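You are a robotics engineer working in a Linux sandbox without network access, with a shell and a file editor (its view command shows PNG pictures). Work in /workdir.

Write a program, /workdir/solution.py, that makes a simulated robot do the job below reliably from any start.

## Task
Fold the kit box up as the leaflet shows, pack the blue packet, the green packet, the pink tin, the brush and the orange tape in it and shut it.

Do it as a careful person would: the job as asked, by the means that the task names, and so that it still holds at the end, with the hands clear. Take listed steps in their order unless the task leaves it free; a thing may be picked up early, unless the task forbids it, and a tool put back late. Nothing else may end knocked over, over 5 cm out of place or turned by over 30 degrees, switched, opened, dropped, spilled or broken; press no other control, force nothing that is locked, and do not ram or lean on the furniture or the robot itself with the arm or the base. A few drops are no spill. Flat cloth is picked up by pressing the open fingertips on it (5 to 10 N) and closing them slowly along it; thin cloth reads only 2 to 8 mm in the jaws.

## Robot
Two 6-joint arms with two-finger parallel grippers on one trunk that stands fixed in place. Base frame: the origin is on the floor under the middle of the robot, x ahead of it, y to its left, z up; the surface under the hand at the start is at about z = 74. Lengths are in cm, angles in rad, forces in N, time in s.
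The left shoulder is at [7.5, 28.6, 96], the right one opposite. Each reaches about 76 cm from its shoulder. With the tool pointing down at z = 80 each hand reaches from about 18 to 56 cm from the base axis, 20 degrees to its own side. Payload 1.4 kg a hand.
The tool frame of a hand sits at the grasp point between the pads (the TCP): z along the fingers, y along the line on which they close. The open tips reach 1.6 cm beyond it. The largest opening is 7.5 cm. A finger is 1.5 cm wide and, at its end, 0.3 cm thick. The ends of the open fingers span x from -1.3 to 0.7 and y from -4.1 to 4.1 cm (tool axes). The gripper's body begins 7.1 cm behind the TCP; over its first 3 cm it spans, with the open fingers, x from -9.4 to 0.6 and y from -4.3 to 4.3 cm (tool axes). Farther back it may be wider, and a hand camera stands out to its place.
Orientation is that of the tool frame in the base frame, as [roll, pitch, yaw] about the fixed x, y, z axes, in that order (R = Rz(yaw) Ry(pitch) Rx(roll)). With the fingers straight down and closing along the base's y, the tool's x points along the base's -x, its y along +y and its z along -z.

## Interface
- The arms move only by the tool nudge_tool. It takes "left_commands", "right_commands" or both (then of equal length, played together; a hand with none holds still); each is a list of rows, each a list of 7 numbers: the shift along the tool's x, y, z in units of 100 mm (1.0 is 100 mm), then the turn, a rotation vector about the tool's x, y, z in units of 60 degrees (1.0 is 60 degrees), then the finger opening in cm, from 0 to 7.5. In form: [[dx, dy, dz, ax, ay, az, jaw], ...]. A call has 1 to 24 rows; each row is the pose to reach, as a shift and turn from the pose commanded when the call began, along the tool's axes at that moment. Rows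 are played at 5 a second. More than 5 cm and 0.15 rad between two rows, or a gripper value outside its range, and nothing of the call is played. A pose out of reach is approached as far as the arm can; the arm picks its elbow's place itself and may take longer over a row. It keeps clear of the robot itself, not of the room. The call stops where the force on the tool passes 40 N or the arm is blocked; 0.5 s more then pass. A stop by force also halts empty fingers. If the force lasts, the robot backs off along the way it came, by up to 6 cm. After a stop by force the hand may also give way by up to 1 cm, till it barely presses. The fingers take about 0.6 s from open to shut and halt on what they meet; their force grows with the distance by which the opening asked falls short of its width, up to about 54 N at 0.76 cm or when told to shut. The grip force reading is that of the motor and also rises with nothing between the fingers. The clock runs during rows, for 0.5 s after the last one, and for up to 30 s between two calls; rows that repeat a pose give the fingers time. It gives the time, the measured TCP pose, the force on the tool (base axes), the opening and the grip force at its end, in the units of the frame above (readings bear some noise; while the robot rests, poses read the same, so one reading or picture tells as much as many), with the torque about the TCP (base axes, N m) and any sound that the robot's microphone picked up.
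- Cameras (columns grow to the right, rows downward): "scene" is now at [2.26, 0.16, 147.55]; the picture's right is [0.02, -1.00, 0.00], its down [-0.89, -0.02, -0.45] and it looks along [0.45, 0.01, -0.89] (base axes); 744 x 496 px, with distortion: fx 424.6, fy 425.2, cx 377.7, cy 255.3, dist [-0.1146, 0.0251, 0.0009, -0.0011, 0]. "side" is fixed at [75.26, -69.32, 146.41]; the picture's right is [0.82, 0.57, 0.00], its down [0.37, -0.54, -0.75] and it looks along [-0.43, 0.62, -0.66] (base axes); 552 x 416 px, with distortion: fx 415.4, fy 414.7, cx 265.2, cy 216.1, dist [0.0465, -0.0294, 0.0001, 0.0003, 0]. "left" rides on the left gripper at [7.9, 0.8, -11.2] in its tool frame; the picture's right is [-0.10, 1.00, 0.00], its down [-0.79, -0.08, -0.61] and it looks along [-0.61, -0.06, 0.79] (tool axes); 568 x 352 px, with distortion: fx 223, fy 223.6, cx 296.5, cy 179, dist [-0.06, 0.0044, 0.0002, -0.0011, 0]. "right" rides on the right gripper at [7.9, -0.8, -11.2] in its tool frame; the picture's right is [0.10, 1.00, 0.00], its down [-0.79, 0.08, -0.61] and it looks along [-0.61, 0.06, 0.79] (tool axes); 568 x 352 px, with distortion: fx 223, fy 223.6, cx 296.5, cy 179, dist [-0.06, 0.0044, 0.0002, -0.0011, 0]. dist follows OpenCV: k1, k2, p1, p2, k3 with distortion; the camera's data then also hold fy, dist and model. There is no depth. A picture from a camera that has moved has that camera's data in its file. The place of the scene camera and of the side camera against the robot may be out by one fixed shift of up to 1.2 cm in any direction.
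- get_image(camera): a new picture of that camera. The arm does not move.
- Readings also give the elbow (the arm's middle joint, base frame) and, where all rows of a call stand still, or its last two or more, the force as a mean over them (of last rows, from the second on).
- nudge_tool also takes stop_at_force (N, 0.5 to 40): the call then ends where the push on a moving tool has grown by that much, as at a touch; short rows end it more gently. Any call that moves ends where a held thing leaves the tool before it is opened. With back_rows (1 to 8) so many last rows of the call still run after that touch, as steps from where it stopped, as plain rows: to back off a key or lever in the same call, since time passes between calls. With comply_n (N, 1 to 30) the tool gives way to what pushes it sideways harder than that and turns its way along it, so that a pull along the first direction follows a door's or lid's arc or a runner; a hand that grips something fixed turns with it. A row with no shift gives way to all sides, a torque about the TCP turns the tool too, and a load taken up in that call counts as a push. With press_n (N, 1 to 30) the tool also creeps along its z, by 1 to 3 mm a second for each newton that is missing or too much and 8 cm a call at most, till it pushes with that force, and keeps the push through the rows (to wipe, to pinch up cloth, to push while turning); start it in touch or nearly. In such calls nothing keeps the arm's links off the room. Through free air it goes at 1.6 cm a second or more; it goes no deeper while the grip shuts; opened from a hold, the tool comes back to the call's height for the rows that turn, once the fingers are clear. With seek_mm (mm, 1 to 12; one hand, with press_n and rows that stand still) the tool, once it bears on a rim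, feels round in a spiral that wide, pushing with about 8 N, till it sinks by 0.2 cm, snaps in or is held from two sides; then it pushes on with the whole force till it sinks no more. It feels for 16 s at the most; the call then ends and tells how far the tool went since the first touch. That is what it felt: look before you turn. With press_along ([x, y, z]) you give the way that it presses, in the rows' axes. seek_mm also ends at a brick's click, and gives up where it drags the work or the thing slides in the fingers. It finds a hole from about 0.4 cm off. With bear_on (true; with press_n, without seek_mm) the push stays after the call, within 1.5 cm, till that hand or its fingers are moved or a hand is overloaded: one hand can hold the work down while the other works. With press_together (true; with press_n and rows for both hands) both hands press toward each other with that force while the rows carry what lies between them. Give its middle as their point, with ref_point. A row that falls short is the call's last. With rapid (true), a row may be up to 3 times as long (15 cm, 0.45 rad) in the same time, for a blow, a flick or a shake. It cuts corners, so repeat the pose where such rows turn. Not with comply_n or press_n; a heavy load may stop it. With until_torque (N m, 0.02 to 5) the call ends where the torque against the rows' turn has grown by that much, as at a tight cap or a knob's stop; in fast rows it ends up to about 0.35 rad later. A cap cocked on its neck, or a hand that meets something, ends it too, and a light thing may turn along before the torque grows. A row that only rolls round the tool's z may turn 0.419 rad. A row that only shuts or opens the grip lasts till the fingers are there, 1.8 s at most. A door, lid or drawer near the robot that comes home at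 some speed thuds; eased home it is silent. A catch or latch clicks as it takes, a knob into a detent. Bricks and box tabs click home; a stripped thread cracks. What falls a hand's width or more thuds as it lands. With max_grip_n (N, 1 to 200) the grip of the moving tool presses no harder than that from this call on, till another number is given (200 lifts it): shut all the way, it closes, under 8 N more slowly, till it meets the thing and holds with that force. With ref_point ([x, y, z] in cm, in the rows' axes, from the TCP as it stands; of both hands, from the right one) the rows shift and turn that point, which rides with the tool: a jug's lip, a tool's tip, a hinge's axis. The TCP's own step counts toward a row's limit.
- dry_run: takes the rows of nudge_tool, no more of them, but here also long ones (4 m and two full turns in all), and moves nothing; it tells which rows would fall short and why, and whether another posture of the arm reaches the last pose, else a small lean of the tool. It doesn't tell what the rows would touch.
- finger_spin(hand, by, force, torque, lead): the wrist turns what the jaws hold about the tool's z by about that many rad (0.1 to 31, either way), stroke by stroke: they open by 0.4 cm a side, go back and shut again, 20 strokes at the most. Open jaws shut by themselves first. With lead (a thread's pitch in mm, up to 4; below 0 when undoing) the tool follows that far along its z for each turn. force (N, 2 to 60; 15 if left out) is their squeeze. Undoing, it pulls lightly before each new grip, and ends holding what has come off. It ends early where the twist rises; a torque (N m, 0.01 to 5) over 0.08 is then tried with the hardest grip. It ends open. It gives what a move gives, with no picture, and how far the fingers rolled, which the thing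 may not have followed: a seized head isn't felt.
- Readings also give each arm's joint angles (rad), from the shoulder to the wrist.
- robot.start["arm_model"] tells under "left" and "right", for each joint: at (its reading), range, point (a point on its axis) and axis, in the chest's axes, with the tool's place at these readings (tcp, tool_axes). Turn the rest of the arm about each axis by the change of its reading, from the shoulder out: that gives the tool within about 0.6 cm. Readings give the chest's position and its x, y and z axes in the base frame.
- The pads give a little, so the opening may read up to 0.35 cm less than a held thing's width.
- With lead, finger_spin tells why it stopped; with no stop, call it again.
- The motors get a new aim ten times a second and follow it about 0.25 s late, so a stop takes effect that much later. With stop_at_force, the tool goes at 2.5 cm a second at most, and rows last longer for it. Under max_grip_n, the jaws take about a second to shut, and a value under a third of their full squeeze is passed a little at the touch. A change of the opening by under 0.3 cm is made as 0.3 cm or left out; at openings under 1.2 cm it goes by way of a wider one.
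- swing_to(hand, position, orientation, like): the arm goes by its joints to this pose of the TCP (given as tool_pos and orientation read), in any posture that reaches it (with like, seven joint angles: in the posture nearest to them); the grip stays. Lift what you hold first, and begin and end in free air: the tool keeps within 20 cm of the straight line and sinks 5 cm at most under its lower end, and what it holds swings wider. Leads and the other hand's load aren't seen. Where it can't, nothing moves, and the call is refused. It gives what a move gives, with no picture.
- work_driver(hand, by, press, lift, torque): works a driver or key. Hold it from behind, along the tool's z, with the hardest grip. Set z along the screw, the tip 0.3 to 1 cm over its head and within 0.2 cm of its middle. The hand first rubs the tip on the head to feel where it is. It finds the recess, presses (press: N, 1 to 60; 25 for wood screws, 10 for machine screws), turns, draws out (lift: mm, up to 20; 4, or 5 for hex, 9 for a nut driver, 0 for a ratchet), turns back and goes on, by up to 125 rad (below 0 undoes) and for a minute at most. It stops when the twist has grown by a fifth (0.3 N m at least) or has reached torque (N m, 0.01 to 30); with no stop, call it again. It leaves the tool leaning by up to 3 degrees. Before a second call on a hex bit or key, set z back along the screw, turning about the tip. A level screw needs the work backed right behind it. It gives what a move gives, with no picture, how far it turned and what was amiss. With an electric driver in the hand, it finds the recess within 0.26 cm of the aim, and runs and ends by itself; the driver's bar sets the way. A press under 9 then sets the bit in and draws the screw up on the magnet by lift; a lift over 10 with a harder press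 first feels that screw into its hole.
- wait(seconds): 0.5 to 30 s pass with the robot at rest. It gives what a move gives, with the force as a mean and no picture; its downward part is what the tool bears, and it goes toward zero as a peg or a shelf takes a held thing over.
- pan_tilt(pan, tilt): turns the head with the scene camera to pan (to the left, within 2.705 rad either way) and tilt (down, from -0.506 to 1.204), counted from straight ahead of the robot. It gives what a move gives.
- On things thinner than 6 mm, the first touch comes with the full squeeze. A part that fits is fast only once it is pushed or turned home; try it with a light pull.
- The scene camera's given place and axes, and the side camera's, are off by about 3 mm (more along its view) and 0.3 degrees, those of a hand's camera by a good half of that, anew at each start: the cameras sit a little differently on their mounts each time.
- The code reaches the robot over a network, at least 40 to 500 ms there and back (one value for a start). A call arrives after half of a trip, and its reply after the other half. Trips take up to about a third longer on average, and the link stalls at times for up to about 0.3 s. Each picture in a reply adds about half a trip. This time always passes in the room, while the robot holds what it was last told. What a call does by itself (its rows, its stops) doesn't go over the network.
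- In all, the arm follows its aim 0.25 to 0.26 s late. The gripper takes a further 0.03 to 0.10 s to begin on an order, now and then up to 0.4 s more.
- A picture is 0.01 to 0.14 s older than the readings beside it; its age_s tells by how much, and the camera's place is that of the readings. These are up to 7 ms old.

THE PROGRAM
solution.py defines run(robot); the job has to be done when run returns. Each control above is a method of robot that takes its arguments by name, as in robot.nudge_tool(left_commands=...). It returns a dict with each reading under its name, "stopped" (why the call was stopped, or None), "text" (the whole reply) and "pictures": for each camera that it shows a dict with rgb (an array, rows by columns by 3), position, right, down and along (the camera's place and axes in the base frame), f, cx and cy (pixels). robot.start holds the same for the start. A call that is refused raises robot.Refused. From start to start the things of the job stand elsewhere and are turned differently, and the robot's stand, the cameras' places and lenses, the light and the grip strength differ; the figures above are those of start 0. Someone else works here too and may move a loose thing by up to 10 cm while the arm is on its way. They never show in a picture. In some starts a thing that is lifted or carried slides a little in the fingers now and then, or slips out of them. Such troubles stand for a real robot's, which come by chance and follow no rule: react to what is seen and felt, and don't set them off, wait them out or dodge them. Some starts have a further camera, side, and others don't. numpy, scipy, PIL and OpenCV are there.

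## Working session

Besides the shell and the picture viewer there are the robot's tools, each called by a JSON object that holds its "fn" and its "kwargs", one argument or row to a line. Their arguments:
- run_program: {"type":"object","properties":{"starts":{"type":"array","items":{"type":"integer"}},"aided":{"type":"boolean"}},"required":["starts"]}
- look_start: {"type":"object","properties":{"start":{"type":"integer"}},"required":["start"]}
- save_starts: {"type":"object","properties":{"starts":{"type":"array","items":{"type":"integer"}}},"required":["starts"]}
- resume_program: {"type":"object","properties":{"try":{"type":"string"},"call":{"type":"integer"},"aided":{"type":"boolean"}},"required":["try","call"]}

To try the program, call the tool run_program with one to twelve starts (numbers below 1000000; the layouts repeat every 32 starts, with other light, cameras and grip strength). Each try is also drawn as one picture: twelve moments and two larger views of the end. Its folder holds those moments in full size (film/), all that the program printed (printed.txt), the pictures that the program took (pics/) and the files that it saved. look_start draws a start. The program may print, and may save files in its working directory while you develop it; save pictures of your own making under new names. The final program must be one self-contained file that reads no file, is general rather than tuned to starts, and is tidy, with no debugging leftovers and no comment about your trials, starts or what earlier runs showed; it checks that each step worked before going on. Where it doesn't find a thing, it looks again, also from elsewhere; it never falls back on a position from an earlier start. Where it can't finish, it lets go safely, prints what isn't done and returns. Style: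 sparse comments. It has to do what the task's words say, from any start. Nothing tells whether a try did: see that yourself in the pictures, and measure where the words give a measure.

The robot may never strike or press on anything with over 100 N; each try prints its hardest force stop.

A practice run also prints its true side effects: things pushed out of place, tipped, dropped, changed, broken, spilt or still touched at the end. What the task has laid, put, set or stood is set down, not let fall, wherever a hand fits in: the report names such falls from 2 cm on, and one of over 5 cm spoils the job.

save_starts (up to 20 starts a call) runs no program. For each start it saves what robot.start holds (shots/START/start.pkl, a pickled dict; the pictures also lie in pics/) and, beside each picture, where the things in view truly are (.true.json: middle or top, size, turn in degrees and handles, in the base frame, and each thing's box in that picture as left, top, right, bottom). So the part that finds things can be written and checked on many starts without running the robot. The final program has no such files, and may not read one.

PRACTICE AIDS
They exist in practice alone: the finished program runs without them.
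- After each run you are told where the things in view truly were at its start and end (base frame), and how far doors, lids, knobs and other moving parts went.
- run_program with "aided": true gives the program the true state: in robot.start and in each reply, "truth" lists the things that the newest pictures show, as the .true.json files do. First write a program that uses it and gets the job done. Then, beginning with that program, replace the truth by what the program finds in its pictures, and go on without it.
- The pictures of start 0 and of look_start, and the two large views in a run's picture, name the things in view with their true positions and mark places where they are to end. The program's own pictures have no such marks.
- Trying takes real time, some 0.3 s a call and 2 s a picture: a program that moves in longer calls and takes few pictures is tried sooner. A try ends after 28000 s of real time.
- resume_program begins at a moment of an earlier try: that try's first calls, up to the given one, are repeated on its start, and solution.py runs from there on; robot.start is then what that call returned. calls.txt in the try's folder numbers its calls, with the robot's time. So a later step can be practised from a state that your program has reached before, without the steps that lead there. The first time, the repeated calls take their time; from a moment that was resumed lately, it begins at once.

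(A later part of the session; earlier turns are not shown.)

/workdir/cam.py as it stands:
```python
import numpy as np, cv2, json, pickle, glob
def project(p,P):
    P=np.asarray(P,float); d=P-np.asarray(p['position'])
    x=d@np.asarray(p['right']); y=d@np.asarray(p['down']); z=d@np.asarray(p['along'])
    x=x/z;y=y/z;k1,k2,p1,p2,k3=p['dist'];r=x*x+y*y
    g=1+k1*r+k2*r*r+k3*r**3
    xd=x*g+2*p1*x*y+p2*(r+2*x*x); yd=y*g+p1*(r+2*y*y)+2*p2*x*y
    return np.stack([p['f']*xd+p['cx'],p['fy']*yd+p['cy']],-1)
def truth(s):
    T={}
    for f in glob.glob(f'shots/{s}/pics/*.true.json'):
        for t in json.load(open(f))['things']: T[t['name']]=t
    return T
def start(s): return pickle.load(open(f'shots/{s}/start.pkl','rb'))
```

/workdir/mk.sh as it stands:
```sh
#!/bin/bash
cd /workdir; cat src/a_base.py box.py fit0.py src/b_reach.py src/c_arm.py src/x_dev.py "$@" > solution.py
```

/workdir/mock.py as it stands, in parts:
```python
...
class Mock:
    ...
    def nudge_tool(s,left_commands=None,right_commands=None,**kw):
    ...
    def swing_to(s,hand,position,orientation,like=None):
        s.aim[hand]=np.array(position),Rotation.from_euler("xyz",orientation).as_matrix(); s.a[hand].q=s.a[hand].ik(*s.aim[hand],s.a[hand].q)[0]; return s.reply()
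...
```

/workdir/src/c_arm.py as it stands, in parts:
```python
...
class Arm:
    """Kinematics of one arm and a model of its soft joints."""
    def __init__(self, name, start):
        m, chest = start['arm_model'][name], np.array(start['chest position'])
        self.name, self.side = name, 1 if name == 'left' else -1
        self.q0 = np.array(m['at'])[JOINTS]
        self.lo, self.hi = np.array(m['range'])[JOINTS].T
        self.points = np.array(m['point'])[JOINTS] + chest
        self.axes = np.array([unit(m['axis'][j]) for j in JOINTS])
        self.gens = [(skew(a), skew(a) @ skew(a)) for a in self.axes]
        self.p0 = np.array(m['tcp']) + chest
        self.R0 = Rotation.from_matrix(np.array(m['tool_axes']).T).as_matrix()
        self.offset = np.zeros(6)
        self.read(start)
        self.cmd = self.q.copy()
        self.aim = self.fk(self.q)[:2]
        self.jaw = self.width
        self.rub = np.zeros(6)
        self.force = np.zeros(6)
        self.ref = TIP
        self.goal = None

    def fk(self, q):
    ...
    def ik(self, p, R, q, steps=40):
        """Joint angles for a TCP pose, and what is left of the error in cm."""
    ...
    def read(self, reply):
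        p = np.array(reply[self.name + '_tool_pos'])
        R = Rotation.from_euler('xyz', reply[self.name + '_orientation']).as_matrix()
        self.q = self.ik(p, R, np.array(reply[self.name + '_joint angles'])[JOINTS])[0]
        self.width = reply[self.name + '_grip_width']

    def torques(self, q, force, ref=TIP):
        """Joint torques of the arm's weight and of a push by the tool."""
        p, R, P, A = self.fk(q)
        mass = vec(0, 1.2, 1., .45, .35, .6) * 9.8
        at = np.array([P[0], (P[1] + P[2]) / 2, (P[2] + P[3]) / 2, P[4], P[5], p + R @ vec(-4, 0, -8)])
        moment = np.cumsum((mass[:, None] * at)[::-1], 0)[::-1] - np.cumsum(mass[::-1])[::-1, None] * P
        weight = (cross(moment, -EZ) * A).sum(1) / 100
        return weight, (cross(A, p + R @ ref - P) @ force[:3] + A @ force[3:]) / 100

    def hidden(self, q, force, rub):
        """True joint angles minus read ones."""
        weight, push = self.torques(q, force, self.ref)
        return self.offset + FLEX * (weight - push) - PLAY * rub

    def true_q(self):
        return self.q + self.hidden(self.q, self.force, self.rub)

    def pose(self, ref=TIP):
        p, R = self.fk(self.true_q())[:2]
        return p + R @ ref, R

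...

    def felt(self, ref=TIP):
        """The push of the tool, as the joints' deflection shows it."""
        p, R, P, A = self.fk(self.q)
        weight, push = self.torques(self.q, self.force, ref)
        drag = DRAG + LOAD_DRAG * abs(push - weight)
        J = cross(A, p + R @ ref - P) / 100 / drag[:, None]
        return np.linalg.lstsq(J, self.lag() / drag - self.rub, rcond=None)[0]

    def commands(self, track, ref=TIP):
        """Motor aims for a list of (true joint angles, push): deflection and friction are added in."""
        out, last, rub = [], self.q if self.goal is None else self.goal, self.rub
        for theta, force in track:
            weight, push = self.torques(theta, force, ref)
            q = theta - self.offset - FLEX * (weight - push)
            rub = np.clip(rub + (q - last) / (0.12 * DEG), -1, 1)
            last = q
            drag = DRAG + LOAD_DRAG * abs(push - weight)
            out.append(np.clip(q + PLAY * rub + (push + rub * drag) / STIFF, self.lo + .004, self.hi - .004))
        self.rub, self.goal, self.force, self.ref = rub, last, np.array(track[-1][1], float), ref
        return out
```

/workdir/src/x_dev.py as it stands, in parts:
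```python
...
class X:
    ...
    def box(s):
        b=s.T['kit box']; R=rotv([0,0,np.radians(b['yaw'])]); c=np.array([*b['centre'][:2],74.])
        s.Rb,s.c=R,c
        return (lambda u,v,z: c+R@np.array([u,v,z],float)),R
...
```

View /workdir/v/a.png

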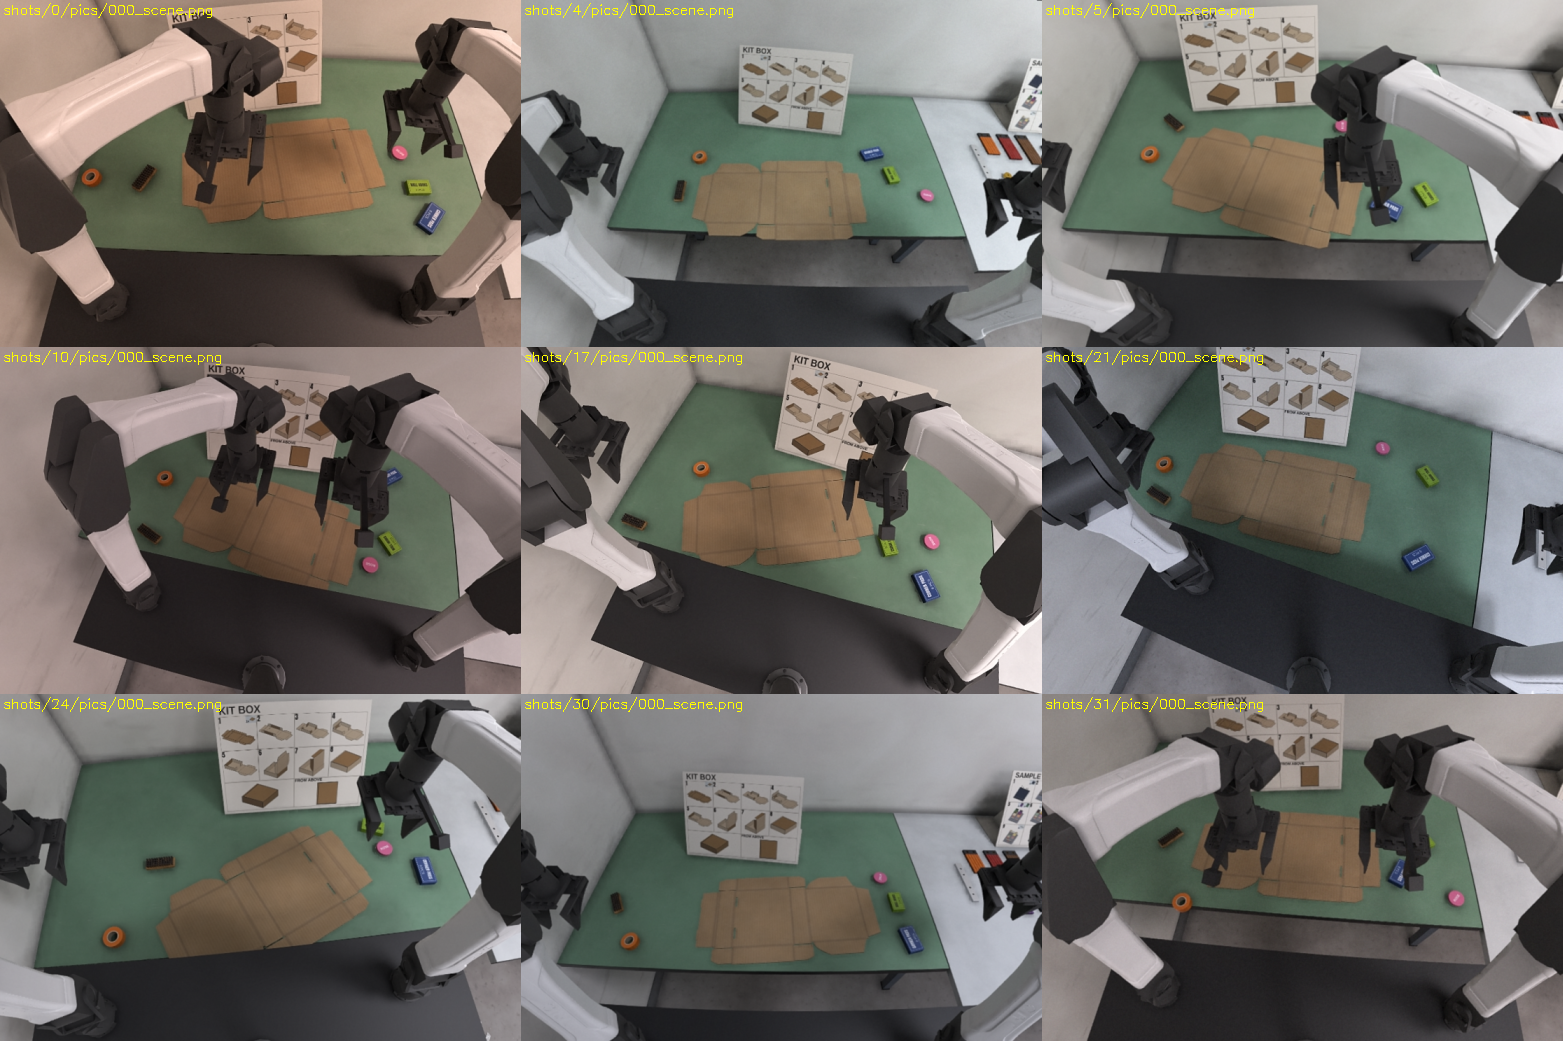

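```bash
cd /workdir; mkdir -p old ck; mv e[0-9]*.py an[1-8].py lib0.py lib1.py old/; cp -r src old/src0; cp mock.py old/mock0.py; rm src/x_dev.py
cat > src/a_base.py <<'E'
import numpy as np
import cv2
from scipy.spatial.transform import Rotation

DEG = np.pi / 180
EX, EY, EZ = np.eye(3)
HANDS = ('left', 'right')
OTHER = dict(left='right', right='left')
TABLE = 74.
TIP = np.array([0.05, 0., 1.6])


class Trouble(Exception):
    """A step that did not work."""


def vec(*a):
    return np.array(a, float)


def norm(v):
    return np.linalg.norm(v, axis=-1)


def unit(v):
    v = np.asarray(v, float)
    return v / norm(v)[..., None]


def dot(a, b):
    return (a * b).sum(-1)


def cross(a, b):
    a, b = np.asarray(a, float), np.asarray(b, float)
    return a[..., [1, 2, 0]] * b[..., [2, 0, 1]] - a[..., [2, 0, 1]] * b[..., [1, 2, 0]]


def along(amount, direction):
    return np.asarray(amount, float)[..., None] * direction


def turned(R, v):
    return (R @ np.asarray(v, float)[..., None])[..., 0]


def skew(a):
    return cross(np.eye(3), np.asarray(a, float)[..., None, :])


def spin(axis, angle):
    K, a = skew(axis), np.asarray(angle, float)[..., None, None]
    return np.eye(3) + np.sin(a) * K + (1 - np.cos(a)) * (K @ K)


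def rotv(v):
    v = np.asarray(v, float)
    if v.ndim == 1:
        return cv2.Rodrigues(v)[0]
    return spin(v / (norm(v)[..., None] + 1e-12), norm(v))


def logr(R):
    w = vec(R[2, 1] - R[1, 2], R[0, 2] - R[2, 0], R[1, 0] - R[0, 1]) / 2
    s, c = np.sqrt(w @ w), (R[0, 0] + R[1, 1] + R[2, 2] - 1) / 2
    if c < -0.9:
        return Rotation.from_matrix(R).as_rotvec()
    return w * (np.arctan2(s, c) / s if s > 1e-9 else 1.)


def frame(z, x):
    z, x = np.broadcast_arrays(unit(z), np.asarray(x, float))
    x = unit(x - along(dot(z, x), z))
    return np.stack([x, cross(z, x), z], -1)


def wrap(a, period=2 * np.pi):
    return (a + period / 2) % period - period / 2


def grid(*values):
    """Every combination of the values, one flat array for each."""
    return [a.ravel() for a in np.meshgrid(*[np.asarray(v, float) for v in values], indexing='ij')]

E
cat > src/b_reach.py <<'E'

# ---------------------------------------------------------------- reach and clearance

LOW, HIGH = vec(-2.58, -1.54, .3, -1.54, .03, -2.06), vec(3.02, 2.06, 3.05, 1.54, 3.11, 2.06)
# x, y, z, radius, share of the jaw's opening in y
BALLS = np.array([[-4.4, 0, -12, 3.2, 0], [7.9, 0, -11.2, 2.2, 0], [3, 0, -12, 1, 0], [-4.4, 0, -16.7, 3.6, 0]] +
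                 [[x, y * s, z, r, k * s] for s in (1, -1) for x, y, z, r, k in
                  ((-1.2, 2.6, -8.6, 2.5, 0), (-7.6, 2.6, -8.6, 2.5, 0), (-1.3, .8, -2.8, 1.9, .5),
                   (-1.2, 1.3, -5.8, 2, .5), (-5.2, 1.3, -5.8, 2, .5))])
RADII = np.r_[BALLS[:, 3], 4.2, 4.5, 4, 4]
HULL = np.array([[7.9, 0, -11.2, 2.8, 0], [-4.4, 0, -16.7, 4, 0]] +
                [[x, y * s, z, 0, k * s] for s in (1, -1) for x, y, z, k in
                 ((-9.4, 4.3, -7.1, 0), (.6, 4.3, -7.1, 0), (-8, 2.8, -5.8, .5), (.7, 2.8, -5.8, .5))])


def pitched(out, angle):
    return along(np.sin(angle), out) + along(np.cos(angle), EZ)


def on_hand(table, tip, R, jaw):
    local = table[:, :3] - TIP + along(np.asarray(jaw)[..., None] * table[:, 4], EY)
    return tip[..., None, :] + local @ np.swapaxes(R, -1, -2)


def posture(side, tip, R):
    """Nominal joint angles, spare reach (cm) and points on the forearm for arrays of fingertip poses."""
    z, x = R[..., 2], R[..., 0]
    w = tip - 4.41 * x - 18.25 * z
    turn = np.arctan2(w[..., 1] - 30 * side, w[..., 0] - 6)
    out = along(np.cos(turn), EX) + along(np.sin(turn), EY)
    n = cross(EZ, out)
    pitch = np.arctan2(dot(z, out), z[..., 2]) % (2 * np.pi)
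    link = pitched(out, pitch)
    wrist, shoulder = w - 7.39 * link, vec(6, 30 * side, 96) + 2 * out
    a, b = dot(wrist - shoulder, out), wrist[..., 2] - 96
    d = np.hypot(a, b)
    bend = np.arccos(np.clip((d * d - 26.4 ** 2 - 25.22 ** 2) / (2 * 26.4 * 25.22), -1, 1))
    lift = np.arctan2(a, b) - np.arctan2(25.22 * np.sin(bend), 26.4 + 25.22 * np.cos(bend))
    inward = cross(n, link)
    q = np.stack([-side * turn, lift, bend + .242, pitch - lift - bend - .242,
                  np.pi / 2 + side * np.arcsin(np.clip(dot(z, n), -1, 1)),
                  -side * np.arctan2(dot(cross(inward, x), z), dot(inward, x))], -1)
    spare = np.minimum(51.3 - d, 20 * np.minimum(q - LOW, HIGH - q).min(-1))
    elbow = shoulder + 26.4 * pitched(out, lift)
    return q, spare, np.stack([w - 5 * inward] + [wrist + (elbow - wrist) * t for t in (0, .25, .5, 1)], -2)


def tip_pose(side, q):
    """The inverse of posture."""
    turn, lift, bend, pitch, yaw, roll = np.moveaxis(q, -1, 0)
    out = along(np.cos(turn), EX) + along(-side * np.sin(turn), EY)
    n, link = cross(EZ, out), pitched(out, lift + bend + pitch)
    z = along(np.sin(yaw), link) - along(side * np.cos(yaw), n)
    x = turned(spin(z, -side * roll), cross(n, link))
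    w = vec(6, 30 * side, 96) + 2 * out + 26.4 * pitched(out, lift) + 25.22 * pitched(out, lift + bend - .242) + 7.39 * link
    return w + 4.41 * x + 18.25 * z, frame(z, x)


def covering(tip, R, jaw, forearm):
    return np.concatenate([on_hand(BALLS, tip, R, jaw), forearm[..., :4, :]], -2)


def plate_gap(balls):
    return (np.hypot(np.maximum(balls[..., 0] - 16, 0), np.maximum(balls[..., 2] - 90, 0)) - RADII).min(-1)


def arm_gap(balls, others):
    """Gap between arrays of covered arms and one list of covered arms."""
    others, radii = others.reshape(-1, 3), np.resize(RADII, others.size // 3)
    square = dot(balls, balls)[..., None] + dot(others, others) - 2 * balls @ others.T
    return ((np.sqrt(np.maximum(square, 0)) - radii).min(-1) - RADII).min(-1)


def floor_gap(tip, R, jaw):
    return (on_hand(HULL, tip, R, jaw)[..., 2] - HULL[:, 3]).min(-1) - TABLE


def hand_gap(tip, R, jaw, points):
    """A lower bound of the distance from the hand to the nearest of the points."""
    x, y, z = np.moveaxis((points - tip[..., None, :]) @ R, -1, 0)
    y, back = abs(y), -z
    wide = y - np.asarray(jaw)[..., None] / 2
    finger = np.maximum.reduce([x - .65, (-x - .65 - back) * .71, -x - 8, -wide, (wide - .3 - .34 * back) * .95, z, back - 8.7])
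    body = np.maximum.reduce([x - .6, -x - 9.4, y - 4.3, 8.7 - back, back - 22])
    camera = np.maximum.reduce([x - 10.2, -x, y - 2.8, 10.4 - back, back - 15.5])
    return np.minimum(np.minimum(finger, body), camera).min(-1, initial=99.)


def strained(tip, R, force):
    """Roughly the pose to command so that the fingertips push with that force; and the wrist's twist."""
    lever = R @ vec(4.41, 0, 21.1)
    twist = cross(lever, force) / 900
    return tip + cross(twist, lever) + .2 * force, rotv(twist) @ R, norm(twist)


def leanings(limit, step=10, rolls=24):
    """Tool orientations that point down within so many degrees."""
    a, b, roll = grid(*[np.arange(-limit, limit + 1, step)] * 2, np.arange(rolls) * 2 * np.pi / rolls)
    return (rotv((along(a, EX) + along(b, EY)) * DEG) @ spin(EZ, roll) @ frame(-EZ, -EX))[np.hypot(a, b) <= limit + 3]


def key(tip, R, jaw=0., force=(0, 0, 0), moment=(0, 0, 0)):
    """A waypoint: fingertip pose, opening and the push that the hand is to exert there."""
    return [np.asarray(v, float) for v in (tip, R, jaw, force, moment)]


class Stroke:
    """Alternative runs of waypoints, as arrays over (alternative, waypoint)."""

    def __init__(self, keys, cost=0.):
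        shapes = ((3,), (3, 3), (), (3,), (3,))
        n = np.broadcast_shapes((1,), *[v.shape[:v.ndim - len(s)] for k in keys for v, s in zip(k, shapes)])
        self.tip, self.R, self.jaw, self.force, self.moment = (
            np.stack([np.broadcast_to(k[i], n + s) for k in keys], 1) for i, s in enumerate(shapes))
        self.cost, self.index = np.zeros(n) + cost, np.arange(n[0])

    def only(self, chosen):
        new = Stroke.__new__(Stroke)
        new.__dict__ = {name: v[chosen] for name, v in self.__dict__.items()}
        return new

    def moved(self, R, t):
        new = self.only(slice(None))
        new.tip, new.R, new.force, new.moment = self.tip @ R.T + t, R @ self.R, self.force @ R.T, self.moment @ R.T
        return new

    def keys(self, i=0):
        return [key(*k) for k in zip(self.tip[i], self.R[i], self.jaw[i], self.force[i], self.moment[i])]

    def balls(self, side):
        poses = (self.tip, self.R), strained(self.tip, self.R, self.force)[:2]
        return np.concatenate([covering(tip, R, self.jaw, posture(side, tip, R)[2]) for tip, R in poses], 1)

E
python3 - <<'E'
s=open('/workdir/src/c_arm.py').read()
s=s.replace("""        self.force = np.zeros(6)
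        self.ref = TIP
        self.goal = None
""","""        self.force = np.zeros(6)
        self.goal = None
        self.way = self.q.copy()
""")
s=s.replace("def torques(self, q, force, ref=TIP):","def torques(self, q, force):").replace("p + R @ ref - P) @ force","p + R @ TIP - P) @ force").replace("self.torques(q, force, self.ref)","self.torques(q, force)")
s=s.replace("def pose(self, ref=TIP):","def pose(self):").replace("return p + R @ ref, R","return p + R @ TIP, R").replace("def felt(self, ref=TIP):","def felt(self):").replace("self.torques(self.q, self.force, ref)","self.torques(self.q, self.force)").replace("p + R @ ref - P","p + R @ TIP - P")
s=s.replace("def commands(self, track, ref=TIP):","def commands(self, track):").replace("self.torques(theta, force, ref)","self.torques(theta, force)").replace("self.rub, self.goal, self.force, self.ref = rub, last, np.array(track[-1][1], float), ref","self.rub, self.goal, self.force, self.way = rub, last, np.array(track[-1][1], float), track[-1][0]")
s=s.replace("""        self.width = reply[self.name + '_grip_width']
""","""        self.width, self.squeeze = reply[self.name + '_grip_width'], reply[self.name + '_finger_force']

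    def planned(self):
        p, R = self.fk(self.way)[:2]
        return p + R @ TIP, R

    def balls(self):
        poses = self.planned(), (self.aim[0] + self.aim[1] @ TIP, self.aim[1])
        return np.array([covering(tip, R, self.jaw, posture(self.side, tip, R)[2]) for tip, R in poses])

    def lose_track(self):
        self.cmd, self.aim, self.goal = self.q.copy(), self.fk(self.q)[:2], None
        self.force = np.zeros(6)
        self.way, self.lost = self.true_q(), True
""").replace("        self.way = self.q.copy()\n","        self.way = self.q.copy()\n        self.lost = False\n")
open('/workdir/src/c_arm.py','w').write(s.rstrip()+'\n\n')
E
cat > src/d_box.py <<'E'

# ---------------------------------------------------------------- the box

# Box frame: u across, v from the front wall toward the lid, z up from the table.
CARD = .3
SPRING = .52                                             # share of its deepest fold that a crease keeps


def both_sides(half):
    return half + [(-u, v) for u, v in half[::-1]]


def panel_table():
    """name: parent, middle of the crease, outward direction, outline; all as the blank lies flat."""
    table = {
        'base': (None, (0, 0), (0, 1), both_sides([(10.15, -9.15), (10.15, 9.15)])),
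        'front': ('base', (0, -9.15), (0, -1), both_sides([(10.2, -14.2), (10.2, -9.15)])),
        'top': ('front', (0, -14.2), (0, -1), both_sides([(9.85, -14.9), (9.85, -14.2)])),
        'inner': ('top', (0, -14.9), (0, -1), both_sides([(9.55, -19.82), (9.85, -14.9)])),
        'back': ('base', (0, 9.15), (0, 1), both_sides([(10.2, 9.15), (10.2, 14.2)])),
        'lid': ('back', (0, 14.2), (0, 1), both_sides([(9.7, 14.2), (9.7, 31.55)])),
        'flap': ('lid', (0, 31.55), (0, 1), both_sides([(9.4, 31.55), (8.15, 35.92)]))}
    ear = [(10.5, 8.8), (15.05, 8.8), (15.05, 12.8), (13.9, 14.7), (10.5, 14.7)]
    wing = [(9.7, 15.), (11.6, 16.05), (13.1, 18.), (14.05, 19.6), (14.05, 29.5), (9.7, 31.05)]
    for s, tag in ((1, '+'), (-1, '-')):
        def mirrored(points, t=1):
            return [(s * u, t * v) for u, v in points][::s * t]
        table['side' + tag] = 'base', (10.15 * s, 0), (s, 0), mirrored([(10.15, -8.8), (15.2, -8.8), (15.2, 8.8), (10.15, 8.8)])
        table['front ear' + tag] = 'side' + tag, (12.8 * s, -8.8), (0, -1), mirrored(ear, -1)
        table['back ear' + tag] = 'side' + tag, (12.8 * s, 8.8), (0, 1), mirrored(ear)
        table['wing' + tag] = 'lid', (9.7 * s, 24.5), (s, 0), mirrored(wing)
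    return table


class Panel:
    def __init__(self, parent, crease, out, outline):
        self.parent, self.crease, self.out = parent, vec(*crease, CARD / 2), vec(*out, 0)
        self.axis = cross(self.out, EZ)
        self.corners = np.array([(u, v, CARD / 2) for u, v in outline])
        self.length = ((self.corners - self.crease) @ self.out).max()
        self.rim = np.vstack([np.linspace(a, b, int(norm(b - a) / 1.2) + 1, endpoint=False)
                              for a, b in zip(self.corners, np.roll(self.corners, -1, 0))])


PANELS = {name: Panel(*row) for name, row in panel_table().items()}


def panel_frames(angle):
    """For each panel the motion (R, t) that takes it from lying flat to its place in the box frame."""
    frames = {'base': (np.eye(3), np.zeros(3))}
    for name, panel in PANELS.items():
        if panel.parent:
            Q, (R, t) = rotv(panel.axis * angle[name] * DEG), frames[panel.parent]
            frames[name] = R @ Q, t + R @ (panel.crease - Q @ panel.crease)
    return frames


def placement(pose):
    return rotv(EZ * pose[2]), vec(pose[0], pose[1], TABLE)


def family(name):
    return [name] + [n for child, panel in PANELS.items() if panel.parent == name for n in family(child)]


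class Box:
    def __init__(self, pose):
        self.pose = np.array(pose, float)
        self.angle = dict.fromkeys(PANELS, 0.)

    def rims(self, skip=(), **angles):
        """Points on the panels' outlines, in the box frame."""
        frames = panel_frames({**self.angle, **angles})
        return np.vstack([PANELS[n].rim @ R.T + t for n, (R, t) in frames.items() if n not in skip])

    def raised(self, skip=(), **angles):
        points = self.rims(skip, **angles)
        return points[points[:, 2] > 1.2]

    def world(self, points, pose=None):
        R, t = placement(self.pose if pose is None else pose)
        return points @ R.T + t

    def local(self, points):
        R, t = placement(self.pose)
        return (points - t) @ R

E
cat > src/e_rig.py <<'E'

# ---------------------------------------------------------------- moving

class Plan:
    """The alternative of a stroke that a hand is to play."""

    def __init__(self, arm, stroke, i, score, margin):
        self.arm, self.hand, self.stroke = arm, arm.name, stroke.only([i])
        self.keys, self.index, self.score, self.margin = stroke.keys(i), stroke.index[i], score, margin

    def balls(self):
        return self.stroke.balls(self.arm.side)[0]


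class Rig:
    """Both arms: playing waypoints, choosing among strokes and travelling clear of things."""

    def __init__(self, robot):
        self.robot = robot
        self.arms = {hand: Arm(hand, robot.start) for hand in HANDS}
        self.room, self.box = Room(), None
        self.random = np.random.default_rng(0)
        self.heard = ''

    def note(self, reply):
        for arm in self.arms.values():
            arm.read(reply)
        self.heard += reply['text']
        return reply

    def play(self, arm, aims, jaws, hold=1, **options):
        rows = []
        for aim, last, jaw in zip(aims, [arm.cmd] + aims, jaws):
            (p0, R0), (p1, R1) = arm.fk(last)[:2], arm.fk(aim)[:2]
            n = int(max(norm(p1 - p0) / 4.5, norm(logr(R0.T @ R1)) / .135)) + 1
            rows += [(last + (aim - last) * i / n, float(np.clip(jaw, 0, 7.5))) for i in range(1, n + 1)]
        rows += rows[-1:] * hold
        for i in range(0, len(rows), 24):
            (p0, R0), commands = arm.aim, []
            for arm.cmd, arm.jaw in rows[i:i + 24]:
                p, R = arm.aim = arm.fk(arm.cmd)[:2]
                commands.append([*(R0.T @ (p - p0) / 10), *(logr(R0.T @ R) / (60 * DEG)), arm.jaw])
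            reply = self.note(self.robot.nudge_tool(**{arm.name + '_commands': commands}, **options))
            if reply['stopped'] or 'out of reach' in reply['text']:
                arm.lose_track()
                raise Trouble(f"the {arm.name} arm stopped: {reply['stopped'] or 'out of reach'}")

    def move(self, arm, keys, step=2., **options):
        """Go through waypoints in straight lines."""
        theta, (p0, R0), push0, jaw0 = arm.way, arm.planned(), arm.force, arm.jaw
        track, jaws = [], []
        for p, R, jaw, force, moment in keys:
            push, turn = np.r_[force, moment], logr(R0.T @ R)
            n = int(max(norm(p - p0) / step, norm(turn) / min(.11, step * .06), norm(force - push0[:3]) / 4)) + 1
            for t in np.arange(1, n + 1) / n:
                Rt = R0 @ rotv(turn * t)
                theta = arm.ik(p0 + (p - p0) * t - Rt @ TIP, Rt, theta)[0]
                track.append((theta, push0 + (push - push0) * t))
                jaws.append(jaw0 + (jaw - jaw0) * t if jaw > 0 else 0.)
            p0, R0, push0, jaw0 = p, R, push, jaw
        self.play(arm, arm.commands(track), jaws, **options)

    def grip(self, arm, jaw, force=200, hold=2):
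        self.play(arm, [arm.cmd], [jaw], hold=hold, max_grip_n=force)
        return arm.width

    def obstacles(self, skip=(), pose=None, **angles):
        points = [self.box.world(self.box.raised(skip, **angles), pose)] if self.box else []
        return np.vstack(points + [self.room.loose()])

    def choose(self, stroke, points=None, others=None, hands=HANDS):
        """The best alternative of a stroke, by its margins to the arm's limits and to things."""
        best = None
        for hand in hands:
            arm, s = self.arms[hand], stroke
            tip, R, twist = strained(s.tip, s.R, s.force)
            q, spare = posture(arm.side, s.tip, s.R)[:2]
            jump = abs(np.diff(q, axis=1)).max((1, 2), initial=0)
            M = np.c_[np.minimum(spare, posture(arm.side, tip, R)[1]).min(1) - 1, (.22 - twist.max(1)) * 40, (1.3 - jump) * 6,
                      2 * floor_gap(s.tip, s.R, s.jaw).min(1)]
            for test in ('balls', 'points', 'others'):
                rank = np.exp(-M.clip(-20)).sum(1) + s.cost + 1e3 * (M.min(1) < -.5)
                keep = np.argsort(rank)[:int(np.clip((rank < 1e3).sum(), 5, 600))]
                s, M = s.only(keep), M[keep]
                if test == 'balls':
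                    balls = s.balls(arm.side)
                    M = np.c_[M, plate_gap(balls).min(1) - .3, self.room.gap(balls[:, :s.tip.shape[1]]).min(1),
                              balls[:, :s.tip.shape[1], -4:, 2].min((1, 2)) - TABLE - 5]
                elif test == 'points' and points is not None:
                    M = np.c_[M, 2 * hand_gap(s.tip, s.R, s.jaw, points).min(1)]
                elif test == 'others' and others is not None:
                    M = np.c_[M, arm_gap(s.balls(arm.side), others).min(1) - 3]
            score = np.exp(-M.clip(-20)).sum(1) + s.cost + 30 * (M.min(1) < 0)
            i = score.argmin()
            if best is None or score[i] < best.score:
                best = Plan(arm, s, i, score[i], M[i].min())
                best.margins = M[i]
        return best

    def clearances(self, arm, q, jaw, points, carried):
        tip, R = tip_pose(arm.side, q)
        forearm = posture(arm.side, tip, R)[2]
        balls = covering(tip, R, jaw, forearm)
        low = np.minimum(floor_gap(tip, R, jaw), tip[..., 2] - abs(R[..., 2, 1]) * jaw / 2 - TABLE)
        gaps = [plate_gap(balls) + 1, self.room.gap(balls), arm_gap(balls, self.arms[OTHER[arm.name]].balls()) - 2,
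                low - 1 - carried, hand_gap(tip - carried * EZ, R, jaw, points), hand_gap(tip, R, jaw, points),
                np.maximum(norm(forearm[..., :2] - vec(2, 0)) - 12, 10 - forearm[..., 0]).min(-1)]
        return np.stack(gaps, -1)

    def travel(self, arm, goal, carried=0., speed=.13):
        """Go by the joints to a waypoint, round whatever is in the way."""
        tip, R, jaw = goal[:3]
        start, end = arm.way, arm.ik(tip - R @ TIP, R, posture(arm.side, tip, R)[0])[0]
        wide, points = max(jaw, arm.width), self.obstacles()
        ends = self.clearances(arm, np.array([start, end]), wide, points, carried)

        def samples(route):
            legs = [np.linspace(a, b, int(abs(b - a).max() / speed) + 2)[1:] for a, b in zip(route, route[1:])]
            return np.vstack(legs)

        def lifted(q, by):
            return q - by * vec(0, 1, 0, -.5, 0, 0)

        best = None
        for attempt in range(120):
            if attempt < 4:
                by = .12 * attempt
                route = [start, lifted(start, by), lifted(end, by), end] if by else [start, end]
            else:
                noise = self.random.normal(size=(2, 6)) * vec(.2, .2, .2, .3, .3, .3) * min(2., attempt / 30)
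                share = self.random.uniform(0, .4, 2)
                vias = np.array([start + (end - start) * share[0], end + (start - end) * share[1]])
                route = [start, *np.clip(lifted(vias, self.random.uniform(0, .45)) + noise, LOW + .1, HIGH - .1), end]
            q = samples(route)
            need = np.minimum.reduce([np.full((len(q), 1), 2.) + 0 * ends[0]] +
                                     [e - .2 + 3 * abs(q - at).max(1)[:, None] for e, at in zip(ends, (start, end))])
            slack = (self.clearances(arm, q, wide, points, carried) - need).min()
            if best is None or slack > best[0]:
                best = slack, q
            if slack > 0:
                break
        if best[0] < -1.2:
            raise Trouble(f'no free way for the {arm.name} arm')
        self.play(arm, arm.commands([(q, np.zeros(6)) for q in best[1]]), [jaw] * len(best[1]))

    def park(self, arm, others=None):
        """Draw an arm back, clear of where the other one is and is going."""
        turn, reach = grid((-10, 5, 20, 35, 50), (21, 26))
        out = along(np.cos(turn * DEG), EX) + along(arm.side * np.sin(turn * DEG), EY)
        stroke = Stroke([key(vec(6, 30 * arm.side, 97) + along(reach, out), frame(.2 * out - EZ, -out), arm.jaw)],
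                        cost=abs(turn - 35) / 50 + reach / 100)
        there = self.arms[OTHER[arm.name]].balls()
        plan = self.choose(stroke, others=there if others is None else np.vstack([there, others]), hands=[arm.name])
        if norm(arm.planned()[0] - plan.keys[0][0]) > 1:
            self.travel(arm, plan.keys[0])

    def begin(self, plan):
        self.park(self.arms[OTHER[plan.hand]], plan.balls())
        self.travel(plan.arm, plan.keys[0])

    def withdraw(self, arm, jaw=None):
        """Let go, back away from the work and take up the thread after a stop."""
        for attempt in range(3):
            try:
                tip, R = arm.pose()
                jaw = min(7.5, arm.width + 2.5) if jaw is None else jaw
                if tip[2] < TABLE + 20:
                    self.move(arm, [key(tip, R, arm.jaw)])
                    self.grip(arm, jaw)
                    back, up, inward = grid((0, 2, 4.5), (0, 3, 6), (0, 3, 6))
                    away = tip - along(back, R[:, 2])
                    end = away + along(up, EZ) + along(inward, unit((vec(6, 30 * arm.side, 0) - tip) * vec(1, 1, 0)))
                    stroke = Stroke([key(away, R, jaw), key(end, R, jaw)], cost=9 - back - .7 * up + .2 * inward)
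                    self.move(arm, self.choose(stroke, hands=[arm.name]).keys)
                if arm.lost:
                    q, (p, R) = arm.q.copy(), arm.fk(arm.q)[:2]
                    self.note(self.robot.swing_to(hand=arm.name, position=list(p), like=list(np.insert(q, 2, 0)),
                                                  orientation=list(Rotation.from_matrix(R).as_euler('xyz'))))
                    arm.cmd, arm.aim, arm.goal, arm.lost = q, (p, R), None, False
                return
            except (Trouble, self.robot.Refused):
                continue

E
cat > src/d_room.py <<'E'

class Room:
    def __init__(self):
        pass

    def gap(self, balls):
        return np.full(balls.shape[:-2], 9.)

    def loose(self):
        return np.zeros((0, 3))

    def fit(self, rims, base):
        return 9.

E
cat > /tmp/t.py <<'E'
exec(''.join(open('/workdir/src/'+f).read() for f in ('a_base.py','b_reach.py')))
r=np.random.default_rng(0); q=vec(.5,.6,1.5,.9,1.5,0)+r.normal(size=(5,6))*.3
for s in (1,-1): print(abs(posture(s,*tip_pose(s,q))[0]-q).max())
print(skew([1,2,3])@vec(0,1,0),cross([1,2,3],[0,1,0]),abs(spin(unit([1,2,3]),.5)-rotv(unit([1,2,3])*.5)).max())
E
python3 /tmp/t.py
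```

```text
1.3322676295501878e-15
1.3322676295501878e-15
[-3.  0.  1.] [-3.  0.  1.] 0.0
```

```bash
cd /workdir; wc -l src/*.py; ls; sed -n 1,200p src/c_arm.py | grep -n "def \|ref" 
```

```text
   84 src/a_base.py
  133 src/b_reach.py
  126 src/c_arm.py
   87 src/d_box.py
   14 src/d_room.py
  183 src/e_rig.py
  627 total
an10.py
an9.py
box.py
cam.py
ck
fit0.py
mk.sh
mock.py
mont.py
old
pics
runs
shots
solution.py
src
start0
v
14:    def __init__(self, name, start):
35:    def fk(self, q):
46:    def ik(self, p, R, q, steps=40):
62:    def read(self, reply):
68:    def planned(self):
72:    def balls(self):
76:    def lose_track(self):
81:    def torques(self, q, force):
90:    def hidden(self, q, force, rub):
95:    def true_q(self):
98:    def pose(self):
102:    def lag(self):
106:    def felt(self):
114:    def commands(self, track):
```

```bash
cd /workdir; sed -i 's/return np.vstack(\[PANELS\[n\].rim @ R.T + t for n, (R, t) in frames.items() if n not in skip\])/return np.vstack([PANELS[n].rim[:0 if n in skip else None] @ R.T + t for n, (R, t) in frames.items()])/' src/d_box.py; ./mk.sh; time python3 mock.py 27 2>&1 | cut -c1-170 | tail -50
```

```text
checkpoint cal call 1
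cpu 0
5 13s slide l m4.8 [44.3 -5.6  0.1] [40.3  3.4  0.1] | [40.3  3.4  5. ] 
8 22s slide l m6.7 [40.3  3.4  0.1] [40.3  6.4  0.1] | [40.3  6.4  5. ] 
15 34s pinch l m1.9 side- 0.22 0.22 | [40.3  6.4  5. ] s-=10
22 46s pinch l m1.9 side- 0.22 0.22 | [40.3  6.4  5. ] s-=18
32 72s roll r m0.4 side- [138.] 0.22 | [40.3  6.4  5. ] s-=72
41 97s roll l m0.1 side- [151.] 0.22 | [40.3  6.4  5. ] s-=79
45 106s slide l m5.6 [40.3  6.4  0.1] [38.3  3.4  0.4] | [38.3  3.4 21. ] s-=79
52 120s pinch l m1.9 side+ 0.22 0.22 | [38.3  3.4 21. ] s+=10 s-=79
59 131s pinch l m1.9 side+ 0.22 0.22 | [38.3  3.4 21. ] s+=18 s-=79
66 149s roll l m0.8 side+ [151.] 0.22 | [38.3  3.4 21. ] s+=79 s-=79
checkpoint sides call 67
cpu 2
73 167s slide r m3.3 [38.3  3.4  0.4] [36.3  6.4 -0.1] | [36.3  6.4 -3. ] s+=79 s-=79
82 197s ear l m3.5 back ear+ [162.] 0.22 | [36.3  6.4 -3. ] s+=79 be+=84 s-=79
92 226s ear l m3.1 back ear- [162.] 0.22 | [36.3  6.4 -3. ] s+=79 be+=84 s-=79 be-=84
102 258s ear r m1.3 front ear+ [162.] 0.22 | [36.3  6.4 -3. ] s+=79 fe+=84 be+=84 s-=79 be-=84
folding the front ear-: no postures for both hands
folding the front ear-: no postures for both hands
folding the front ear-: no postures for both hands
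folding the front ear-: no postures for both hands
folding the front ear-: no postures for both hands
folding the front ear-: no postures for both hands
Traceback (most recent call last):
  File "/workdir/mock.py", line 47, in <module>
    m=Mock(int(sys.argv[1])); S.run(m); print('calls',m.n,'time',round(m.t))
                              ~~~~~^^^
  File "/workdir/solution.py", line 1207, in run
    t = time.process_time(); f(); job.checkpoint(n); print('cpu %.0f' % (time.process_time() - t))
                             ~^^
  File "/workdir/solution.py", line 1201, in ears
    for n in EARS: job.fold_ear(n)
                   ~~~~~~~~~~~~^^^
  File "/workdir/solution.py", line 1153, in fold_ear
    self.persist('folding the ' + name, lambda: self.box.angle[name] > 75, step, 6)
    ~~~~~~~~~~~~^^^^^^^^^^^^^^^^^^^^^^^^^^^^^^^^^^^^^^^^^^^^^^^^^^^^^^^^^^^^^^^^^^^
  File "/workdir/solution.py", line 1095, in persist
    raise Trouble(what + ' is not done')
sol.Trouble: folding the front ear- is not done
real	0m5.896s
user	0m4.968s
sys	0m1.054s
```

```bash
cd /workdir; python3 - <<'E'
s=open('src/h_fold.py').read()
s=s.replace("""        pairs = [p for p in pairs if p[1].margin > -.6]
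""","""            self.log('  pair', work, work.margins, pairs and pairs[-1][1].margins)
        pairs = [p for p in pairs if p[1].margin > -.6]
""")
open('src/h_fold.py','w').write(s)
E
./mk.sh; python3 mock.py 27 2>&1 | grep -A3 "front ear+" | cut -c1-200 | head; python3 mock.py 27 2>&1 | grep "pair" | cut -c1-130 | head -6
```

```text
102 258s ear r m1.3 front ear+ [162.] 0.22 | [36.3  6.4 -3. ] s+=79 fe+=84 be+=84 s-=79 be-=84
102 258s   pair l m1.1 [ 1.1  8.8  3.5 17.1  2.2  9.  14.9  9.6] [ 1.5  4.4  6.8  8.8  2.1  9.  12.8  3.5 -5.7] | [36.3  6.4 -3. ] s+=79 fe+=84 be+=84 s-=79 be-=84
102 258s   pair r m-3.6 [-3.6  8.8  4.9 14.3 -0.5  9.  13.4 16. ] [ 1.5  4.4  6.8  8.8  2.1  9.  12.8  3.5 -5.7] | [36.3  6.4 -3. ] s+=79 fe+=84 be+=84 s-=79 be-=84
folding the front ear-: no postures for both hands
73 167s   pair l m3.5 [ 4.1  8.8  3.5 19.1 16.8  9.  15.3 17.7] [ 8.5  5.   6.5 10.6 13.4  9.  12.6  9.2  4.1] | [36.3  6.4 -3. ] 
73 167s   pair r m-11.5 [-11.5   8.8   5.2  18.9  17.3   9.   15.5  17.7] [ 8.5  5.   6.5 10.6 13.4  9.  12.6  9.2  4.1] | [36.3  
82 197s   pair l m3.1 [ 4.5  8.8  3.8 19.1  3.1  9.  16.2 12. ] [12.9  6.   6.6 13.4  9.2  9.  13.6  8.   1.5] | [36.3  6.4 -3. ] 
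82 197s   pair r m0.0 [ 0.   8.8  4.3 18.4  0.2  9.  16.4 15.2] [ 1.2  4.9  6.8 10.7 13.3  9.  10.7  2.4 -1.5] | [36.3  6.4 -3. ] 
92 226s   pair l m-3.6 [-3.6  8.8  4.4 19.  16.5  9.  15.4 17.7] [] | [36.3  6.4 -3. ] s+=79 be+=84 s-=79 be-=84
92 226s   pair r m1.3 [ 1.3  8.8  3.4 18.9 14.1  9.  16.1 13.5] [15.9  5.   6.5 10.6 14.3  9.  12.   7.2  2.7] | [36.3  6.4 -3. ] 
```

```bash
cd /workdir; python3 - <<'E'
s=open('src/h_fold.py').read()
s=s.replace("""            self.log('  pair', work, work.margins, pairs and pairs[-1][1].margins)
""","")
s=s.replace("""    def ease(self, strokes, poses):
        \"\"\"For each pose of the box: the margin that the best alternative of the hardest stroke has.\"\"\"
""","""    def ease(self, strokes, poses):
        \"\"\"For each pose of the box: the margin that the best alternative of the hardest stroke has.\"\"\"
""").replace("""            for side in (1, -1):
                q, spare""","""            for side in {1, -1} - {-np.sign(s.end[0] * np.cos(self.box.pose[2]))}:
                q, spare""")
s=s.replace("""            if self.box.angle[name] < 40:
                raised = Box(self.box.pose)
                raised.angle[name] = 22.
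                self.suit(pinch_stroke(self.box, name, True), roll_stroke(raised, name, True))
            else:
                self.suit(roll_stroke(self.box, name, True))
""","""            self.suit(*folding_strokes(self.box, name))
""")
s=s.replace("i = (np.exp(1.5 - ease) + way[keep] / 12 + .5 * np.exp(-room[keep])).argmin()","astray = norm((poses[keep] - self.home) * vec(1, 1, 20))\n            i = (np.exp(1.2 - ease) + (way[keep] + astray) / 20 + .5 * np.exp(-room[keep])).argmin()")
s=s.replace("if here > 1 - .4 * attempt:","if here > .6 - .4 * attempt:")
s=s.replace("""    def handles(self):""","""    @property
    def home(self):
        yaw = self.box.pose[2]
        return vec(41, -2 * np.cos(yaw), yaw - wrap(yaw, np.pi))

    def handles(self):""")
open('src/h_fold.py','w').write(s)
s=open('src/b_reach.py').read()
s=s.replace("def __init__(self, keys, cost=0., **traits):","def __init__(self, keys, cost=0., end=0., **traits):").replace("self.cost, self.index = np.zeros(n) + cost, np.arange(n[0])","self.cost, self.end, self.index = np.zeros(n) + cost, np.zeros(n) + end, np.arange(n[0])")
s=s.replace('''"""Alternative runs of waypoints, as arrays over (alternative, waypoint)."""','''"""Alternative runs of waypoints, as arrays over (alternative, waypoint); end asks for the hand at that end of the box."""''')
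open('src/b_reach.py','w').write(s)
s=open('src/g_strokes.py').read()
s=s.replace("""def roll_stroke(box, name, coarse=False):""","""def roll_stroke(box, name, coarse=None):""")
s=s.replace("np.minimum([22] if coarse else","np.minimum(coarse[:1] if coarse else").replace("(58,) if coarse else (40, 48, 55, 61)","coarse[1:] if coarse else (30, 40, 48, 55, 61)")
s=s.replace("np.arange(-36, 37, 18 if coarse else 6)","np.arange(-36, 37, 12 if coarse else 6)")
s=s.replace("(162,) if coarse else (100, 130, 150, 162)","(162,) if coarse else (65, 100, 130, 150, 162)").replace("+ 4.6 - reach, top=end)","+ 4.6 - reach, panel.out[1], top=end)")
s=s.replace("""def ear_stroke(""","""def folding_strokes(box, name):
    \"\"\"A coarse choice of what it still takes to fold a panel.\"\"\"
    def at(angle):
        other = Box(box.pose)
        other.angle[name] = angle
        return other
    first = [pinch_stroke(box, name, True), roll_stroke(at(24.), name, (20, 30))]
    return first * (box.angle[name] < 45) + [roll_stroke(at(68.), name, (8, 60))]


def ear_stroke(""")
s=s.replace("return Stroke(keys, cost=abs(t) / 5 + abs(rock) / 20)","return Stroke(keys, abs(t) / 5 + abs(rock) / 20, -1)").replace("return Stroke(keys, risk, risk=risk)","return Stroke(keys, risk, -1, risk=risk)")
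open('src/g_strokes.py','w').write(s)
s=open('src/x_main.py').read()
s=s.replace("""        flat = Box(job.box.pose)
        def ease(n):
            raised = Box(job.box.pose); raised.angle[n] = 22.
            return job.ease([pinch_stroke(flat, n, True), roll_stroke(raised, n, True)], job.box.pose[None])[0]
""","""        def ease(n): return job.ease(folding_strokes(job.box, n), job.box.pose[None])[0]
""")
open('src/x_main.py','w').write(s)
E
./mk.sh; for s in 27 12; do python3 mock.py $s 2>&1 | cut -c1-130 | grep -v "tuck r m[-0-9.]* [3-9] \|^checkp"| tail -24; done
```

```text
111 273s   pair r m-3.6 [-3.6  8.8  4.9 14.3 -0.5  9.  13.4 16. ] [ 1.5  4.4  6.8  8.8  2.1  9.  12.8  3.5 -5.7] | [36.3  6.4 -3. 
folding the front ear-: no postures for both hands
111 273s   pair l m1.1 [ 1.1  8.8  3.5 17.1  2.2  9.  14.9  9.6] [ 1.5  4.4  6.8  8.8  2.1  9.  12.8  3.5 -5.7] | [36.3  6.4 -3. ]
111 273s   pair r m-3.6 [-3.6  8.8  4.9 14.3 -0.5  9.  13.4 16. ] [ 1.5  4.4  6.8  8.8  2.1  9.  12.8  3.5 -5.7] | [36.3  6.4 -3. 
folding the front ear-: no postures for both hands
111 273s   pair l m1.1 [ 1.1  8.8  3.5 17.1  2.2  9.  14.9  9.6] [ 1.5  4.4  6.8  8.8  2.1  9.  12.8  3.5 -5.7] | [36.3  6.4 -3. ]
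111 273s   pair r m-3.6 [-3.6  8.8  4.9 14.3 -0.5  9.  13.4 16. ] [ 1.5  4.4  6.8  8.8  2.1  9.  12.8  3.5 -5.7] | [36.3  6.4 -3. 
folding the front ear-: no postures for both hands
Traceback (most recent call last):
  File "/workdir/mock.py", line 47, in <module>
    m=Mock(int(sys.argv[1])); S.run(m); print('calls',m.n,'time',round(m.t))
                              ~~~~~^^^
  File "/workdir/solution.py", line 1208, in run
    t = time.process_time(); f(); job.checkpoint(n); print('cpu %.0f' % (time.process_time() - t))
                             ~^^
  File "/workdir/solution.py", line 1202, in ears
    for n in EARS: job.fold_ear(n)
                   ~~~~~~~~~~~~^^^
  File "/workdir/solution.py", line 1154, in fold_ear
    self.persist('folding the ' + name, lambda: self.box.angle[name] > 75, step, 6)
    ~~~~~~~~~~~~^^^^^^^^^^^^^^^^^^^^^^^^^^^^^^^^^^^^^^^^^^^^^^^^^^^^^^^^^^^^^^^^^^^
  File "/workdir/solution.py", line 1095, in persist
    raise Trouble(what + ' is not done')
sol.Trouble: folding the front ear- is not done
96 229s   pair r m2.3 [ 2.3  8.8  3.6 19.1  2.3  9.  16.1 12. ] [ 7.5  7.   6.7 15.4 17.   9.  13.5  0.8 -6.4] | [38.5 -4.   9. ] 
folding the back ear-: no postures for both hands
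96 229s   pair l m-2.5 [-2.5  8.8  4.9 14.3  1.1  9.  13.4 16. ] [] | [38.5 -4.   9. ] s+=79 be+=84 s-=79
96 229s   pair r m2.3 [ 2.3  8.8  3.6 19.1  2.3  9.  16.1 12. ] [ 7.5  7.   6.7 15.4 17.   9.  13.5  0.8 -6.4] | [38.5 -4.   9. ] 
folding the back ear-: no postures for both hands
96 229s   pair l m-2.5 [-2.5  8.8  4.9 14.3  1.1  9.  13.4 16. ] [] | [38.5 -4.   9. ] s+=79 be+=84 s-=79
96 229s   pair r m2.3 [ 2.3  8.8  3.6 19.1  2.3  9.  16.1 12. ] [ 7.5  7.   6.7 15.4 17.   9.  13.5  0.8 -6.4] | [38.5 -4.   9. ] 
folding the back ear-: no postures for both hands
Traceback (most recent call last):
  File "/workdir/mock.py", line 47, in <module>
    m=Mock(int(sys.argv[1])); S.run(m); print('calls',m.n,'time',round(m.t))
                              ~~~~~^^^
  File "/workdir/solution.py", line 1208, in run
    t = time.process_time(); f(); job.checkpoint(n); print('cpu %.0f' % (time.process_time() - t))
                             ~^^
  File "/workdir/solution.py", line 1202, in ears
    for n in EARS: job.fold_ear(n)
                   ~~~~~~~~~~~~^^^
  File "/workdir/solution.py", line 1154, in fold_ear
    self.persist('folding the ' + name, lambda: self.box.angle[name] > 75, step, 6)
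    ~~~~~~~~~~~~^^^^^^^^^^^^^^^^^^^^^^^^^^^^^^^^^^^^^^^^^^^^^^^^^^^^^^^^^^^^^^^^^^^
  File "/workdir/solution.py", line 1095, in persist
    raise Trouble(what + ' is not done')
sol.Trouble: folding the back ear- is not done  File "<stdin>", line 30
    s=s.replace('''"""Alternative runs of waypoints, as arrays over (alternative, waypoint)."""','''"""Alternative runs of waypoints, as arrays over (alternative, waypoint); end asks for the hand at that end of the box."""''')
                                                                                                                                                                                                                              ^
SyntaxError: unterminated triple-quoted string literal (detected at line 57)
```

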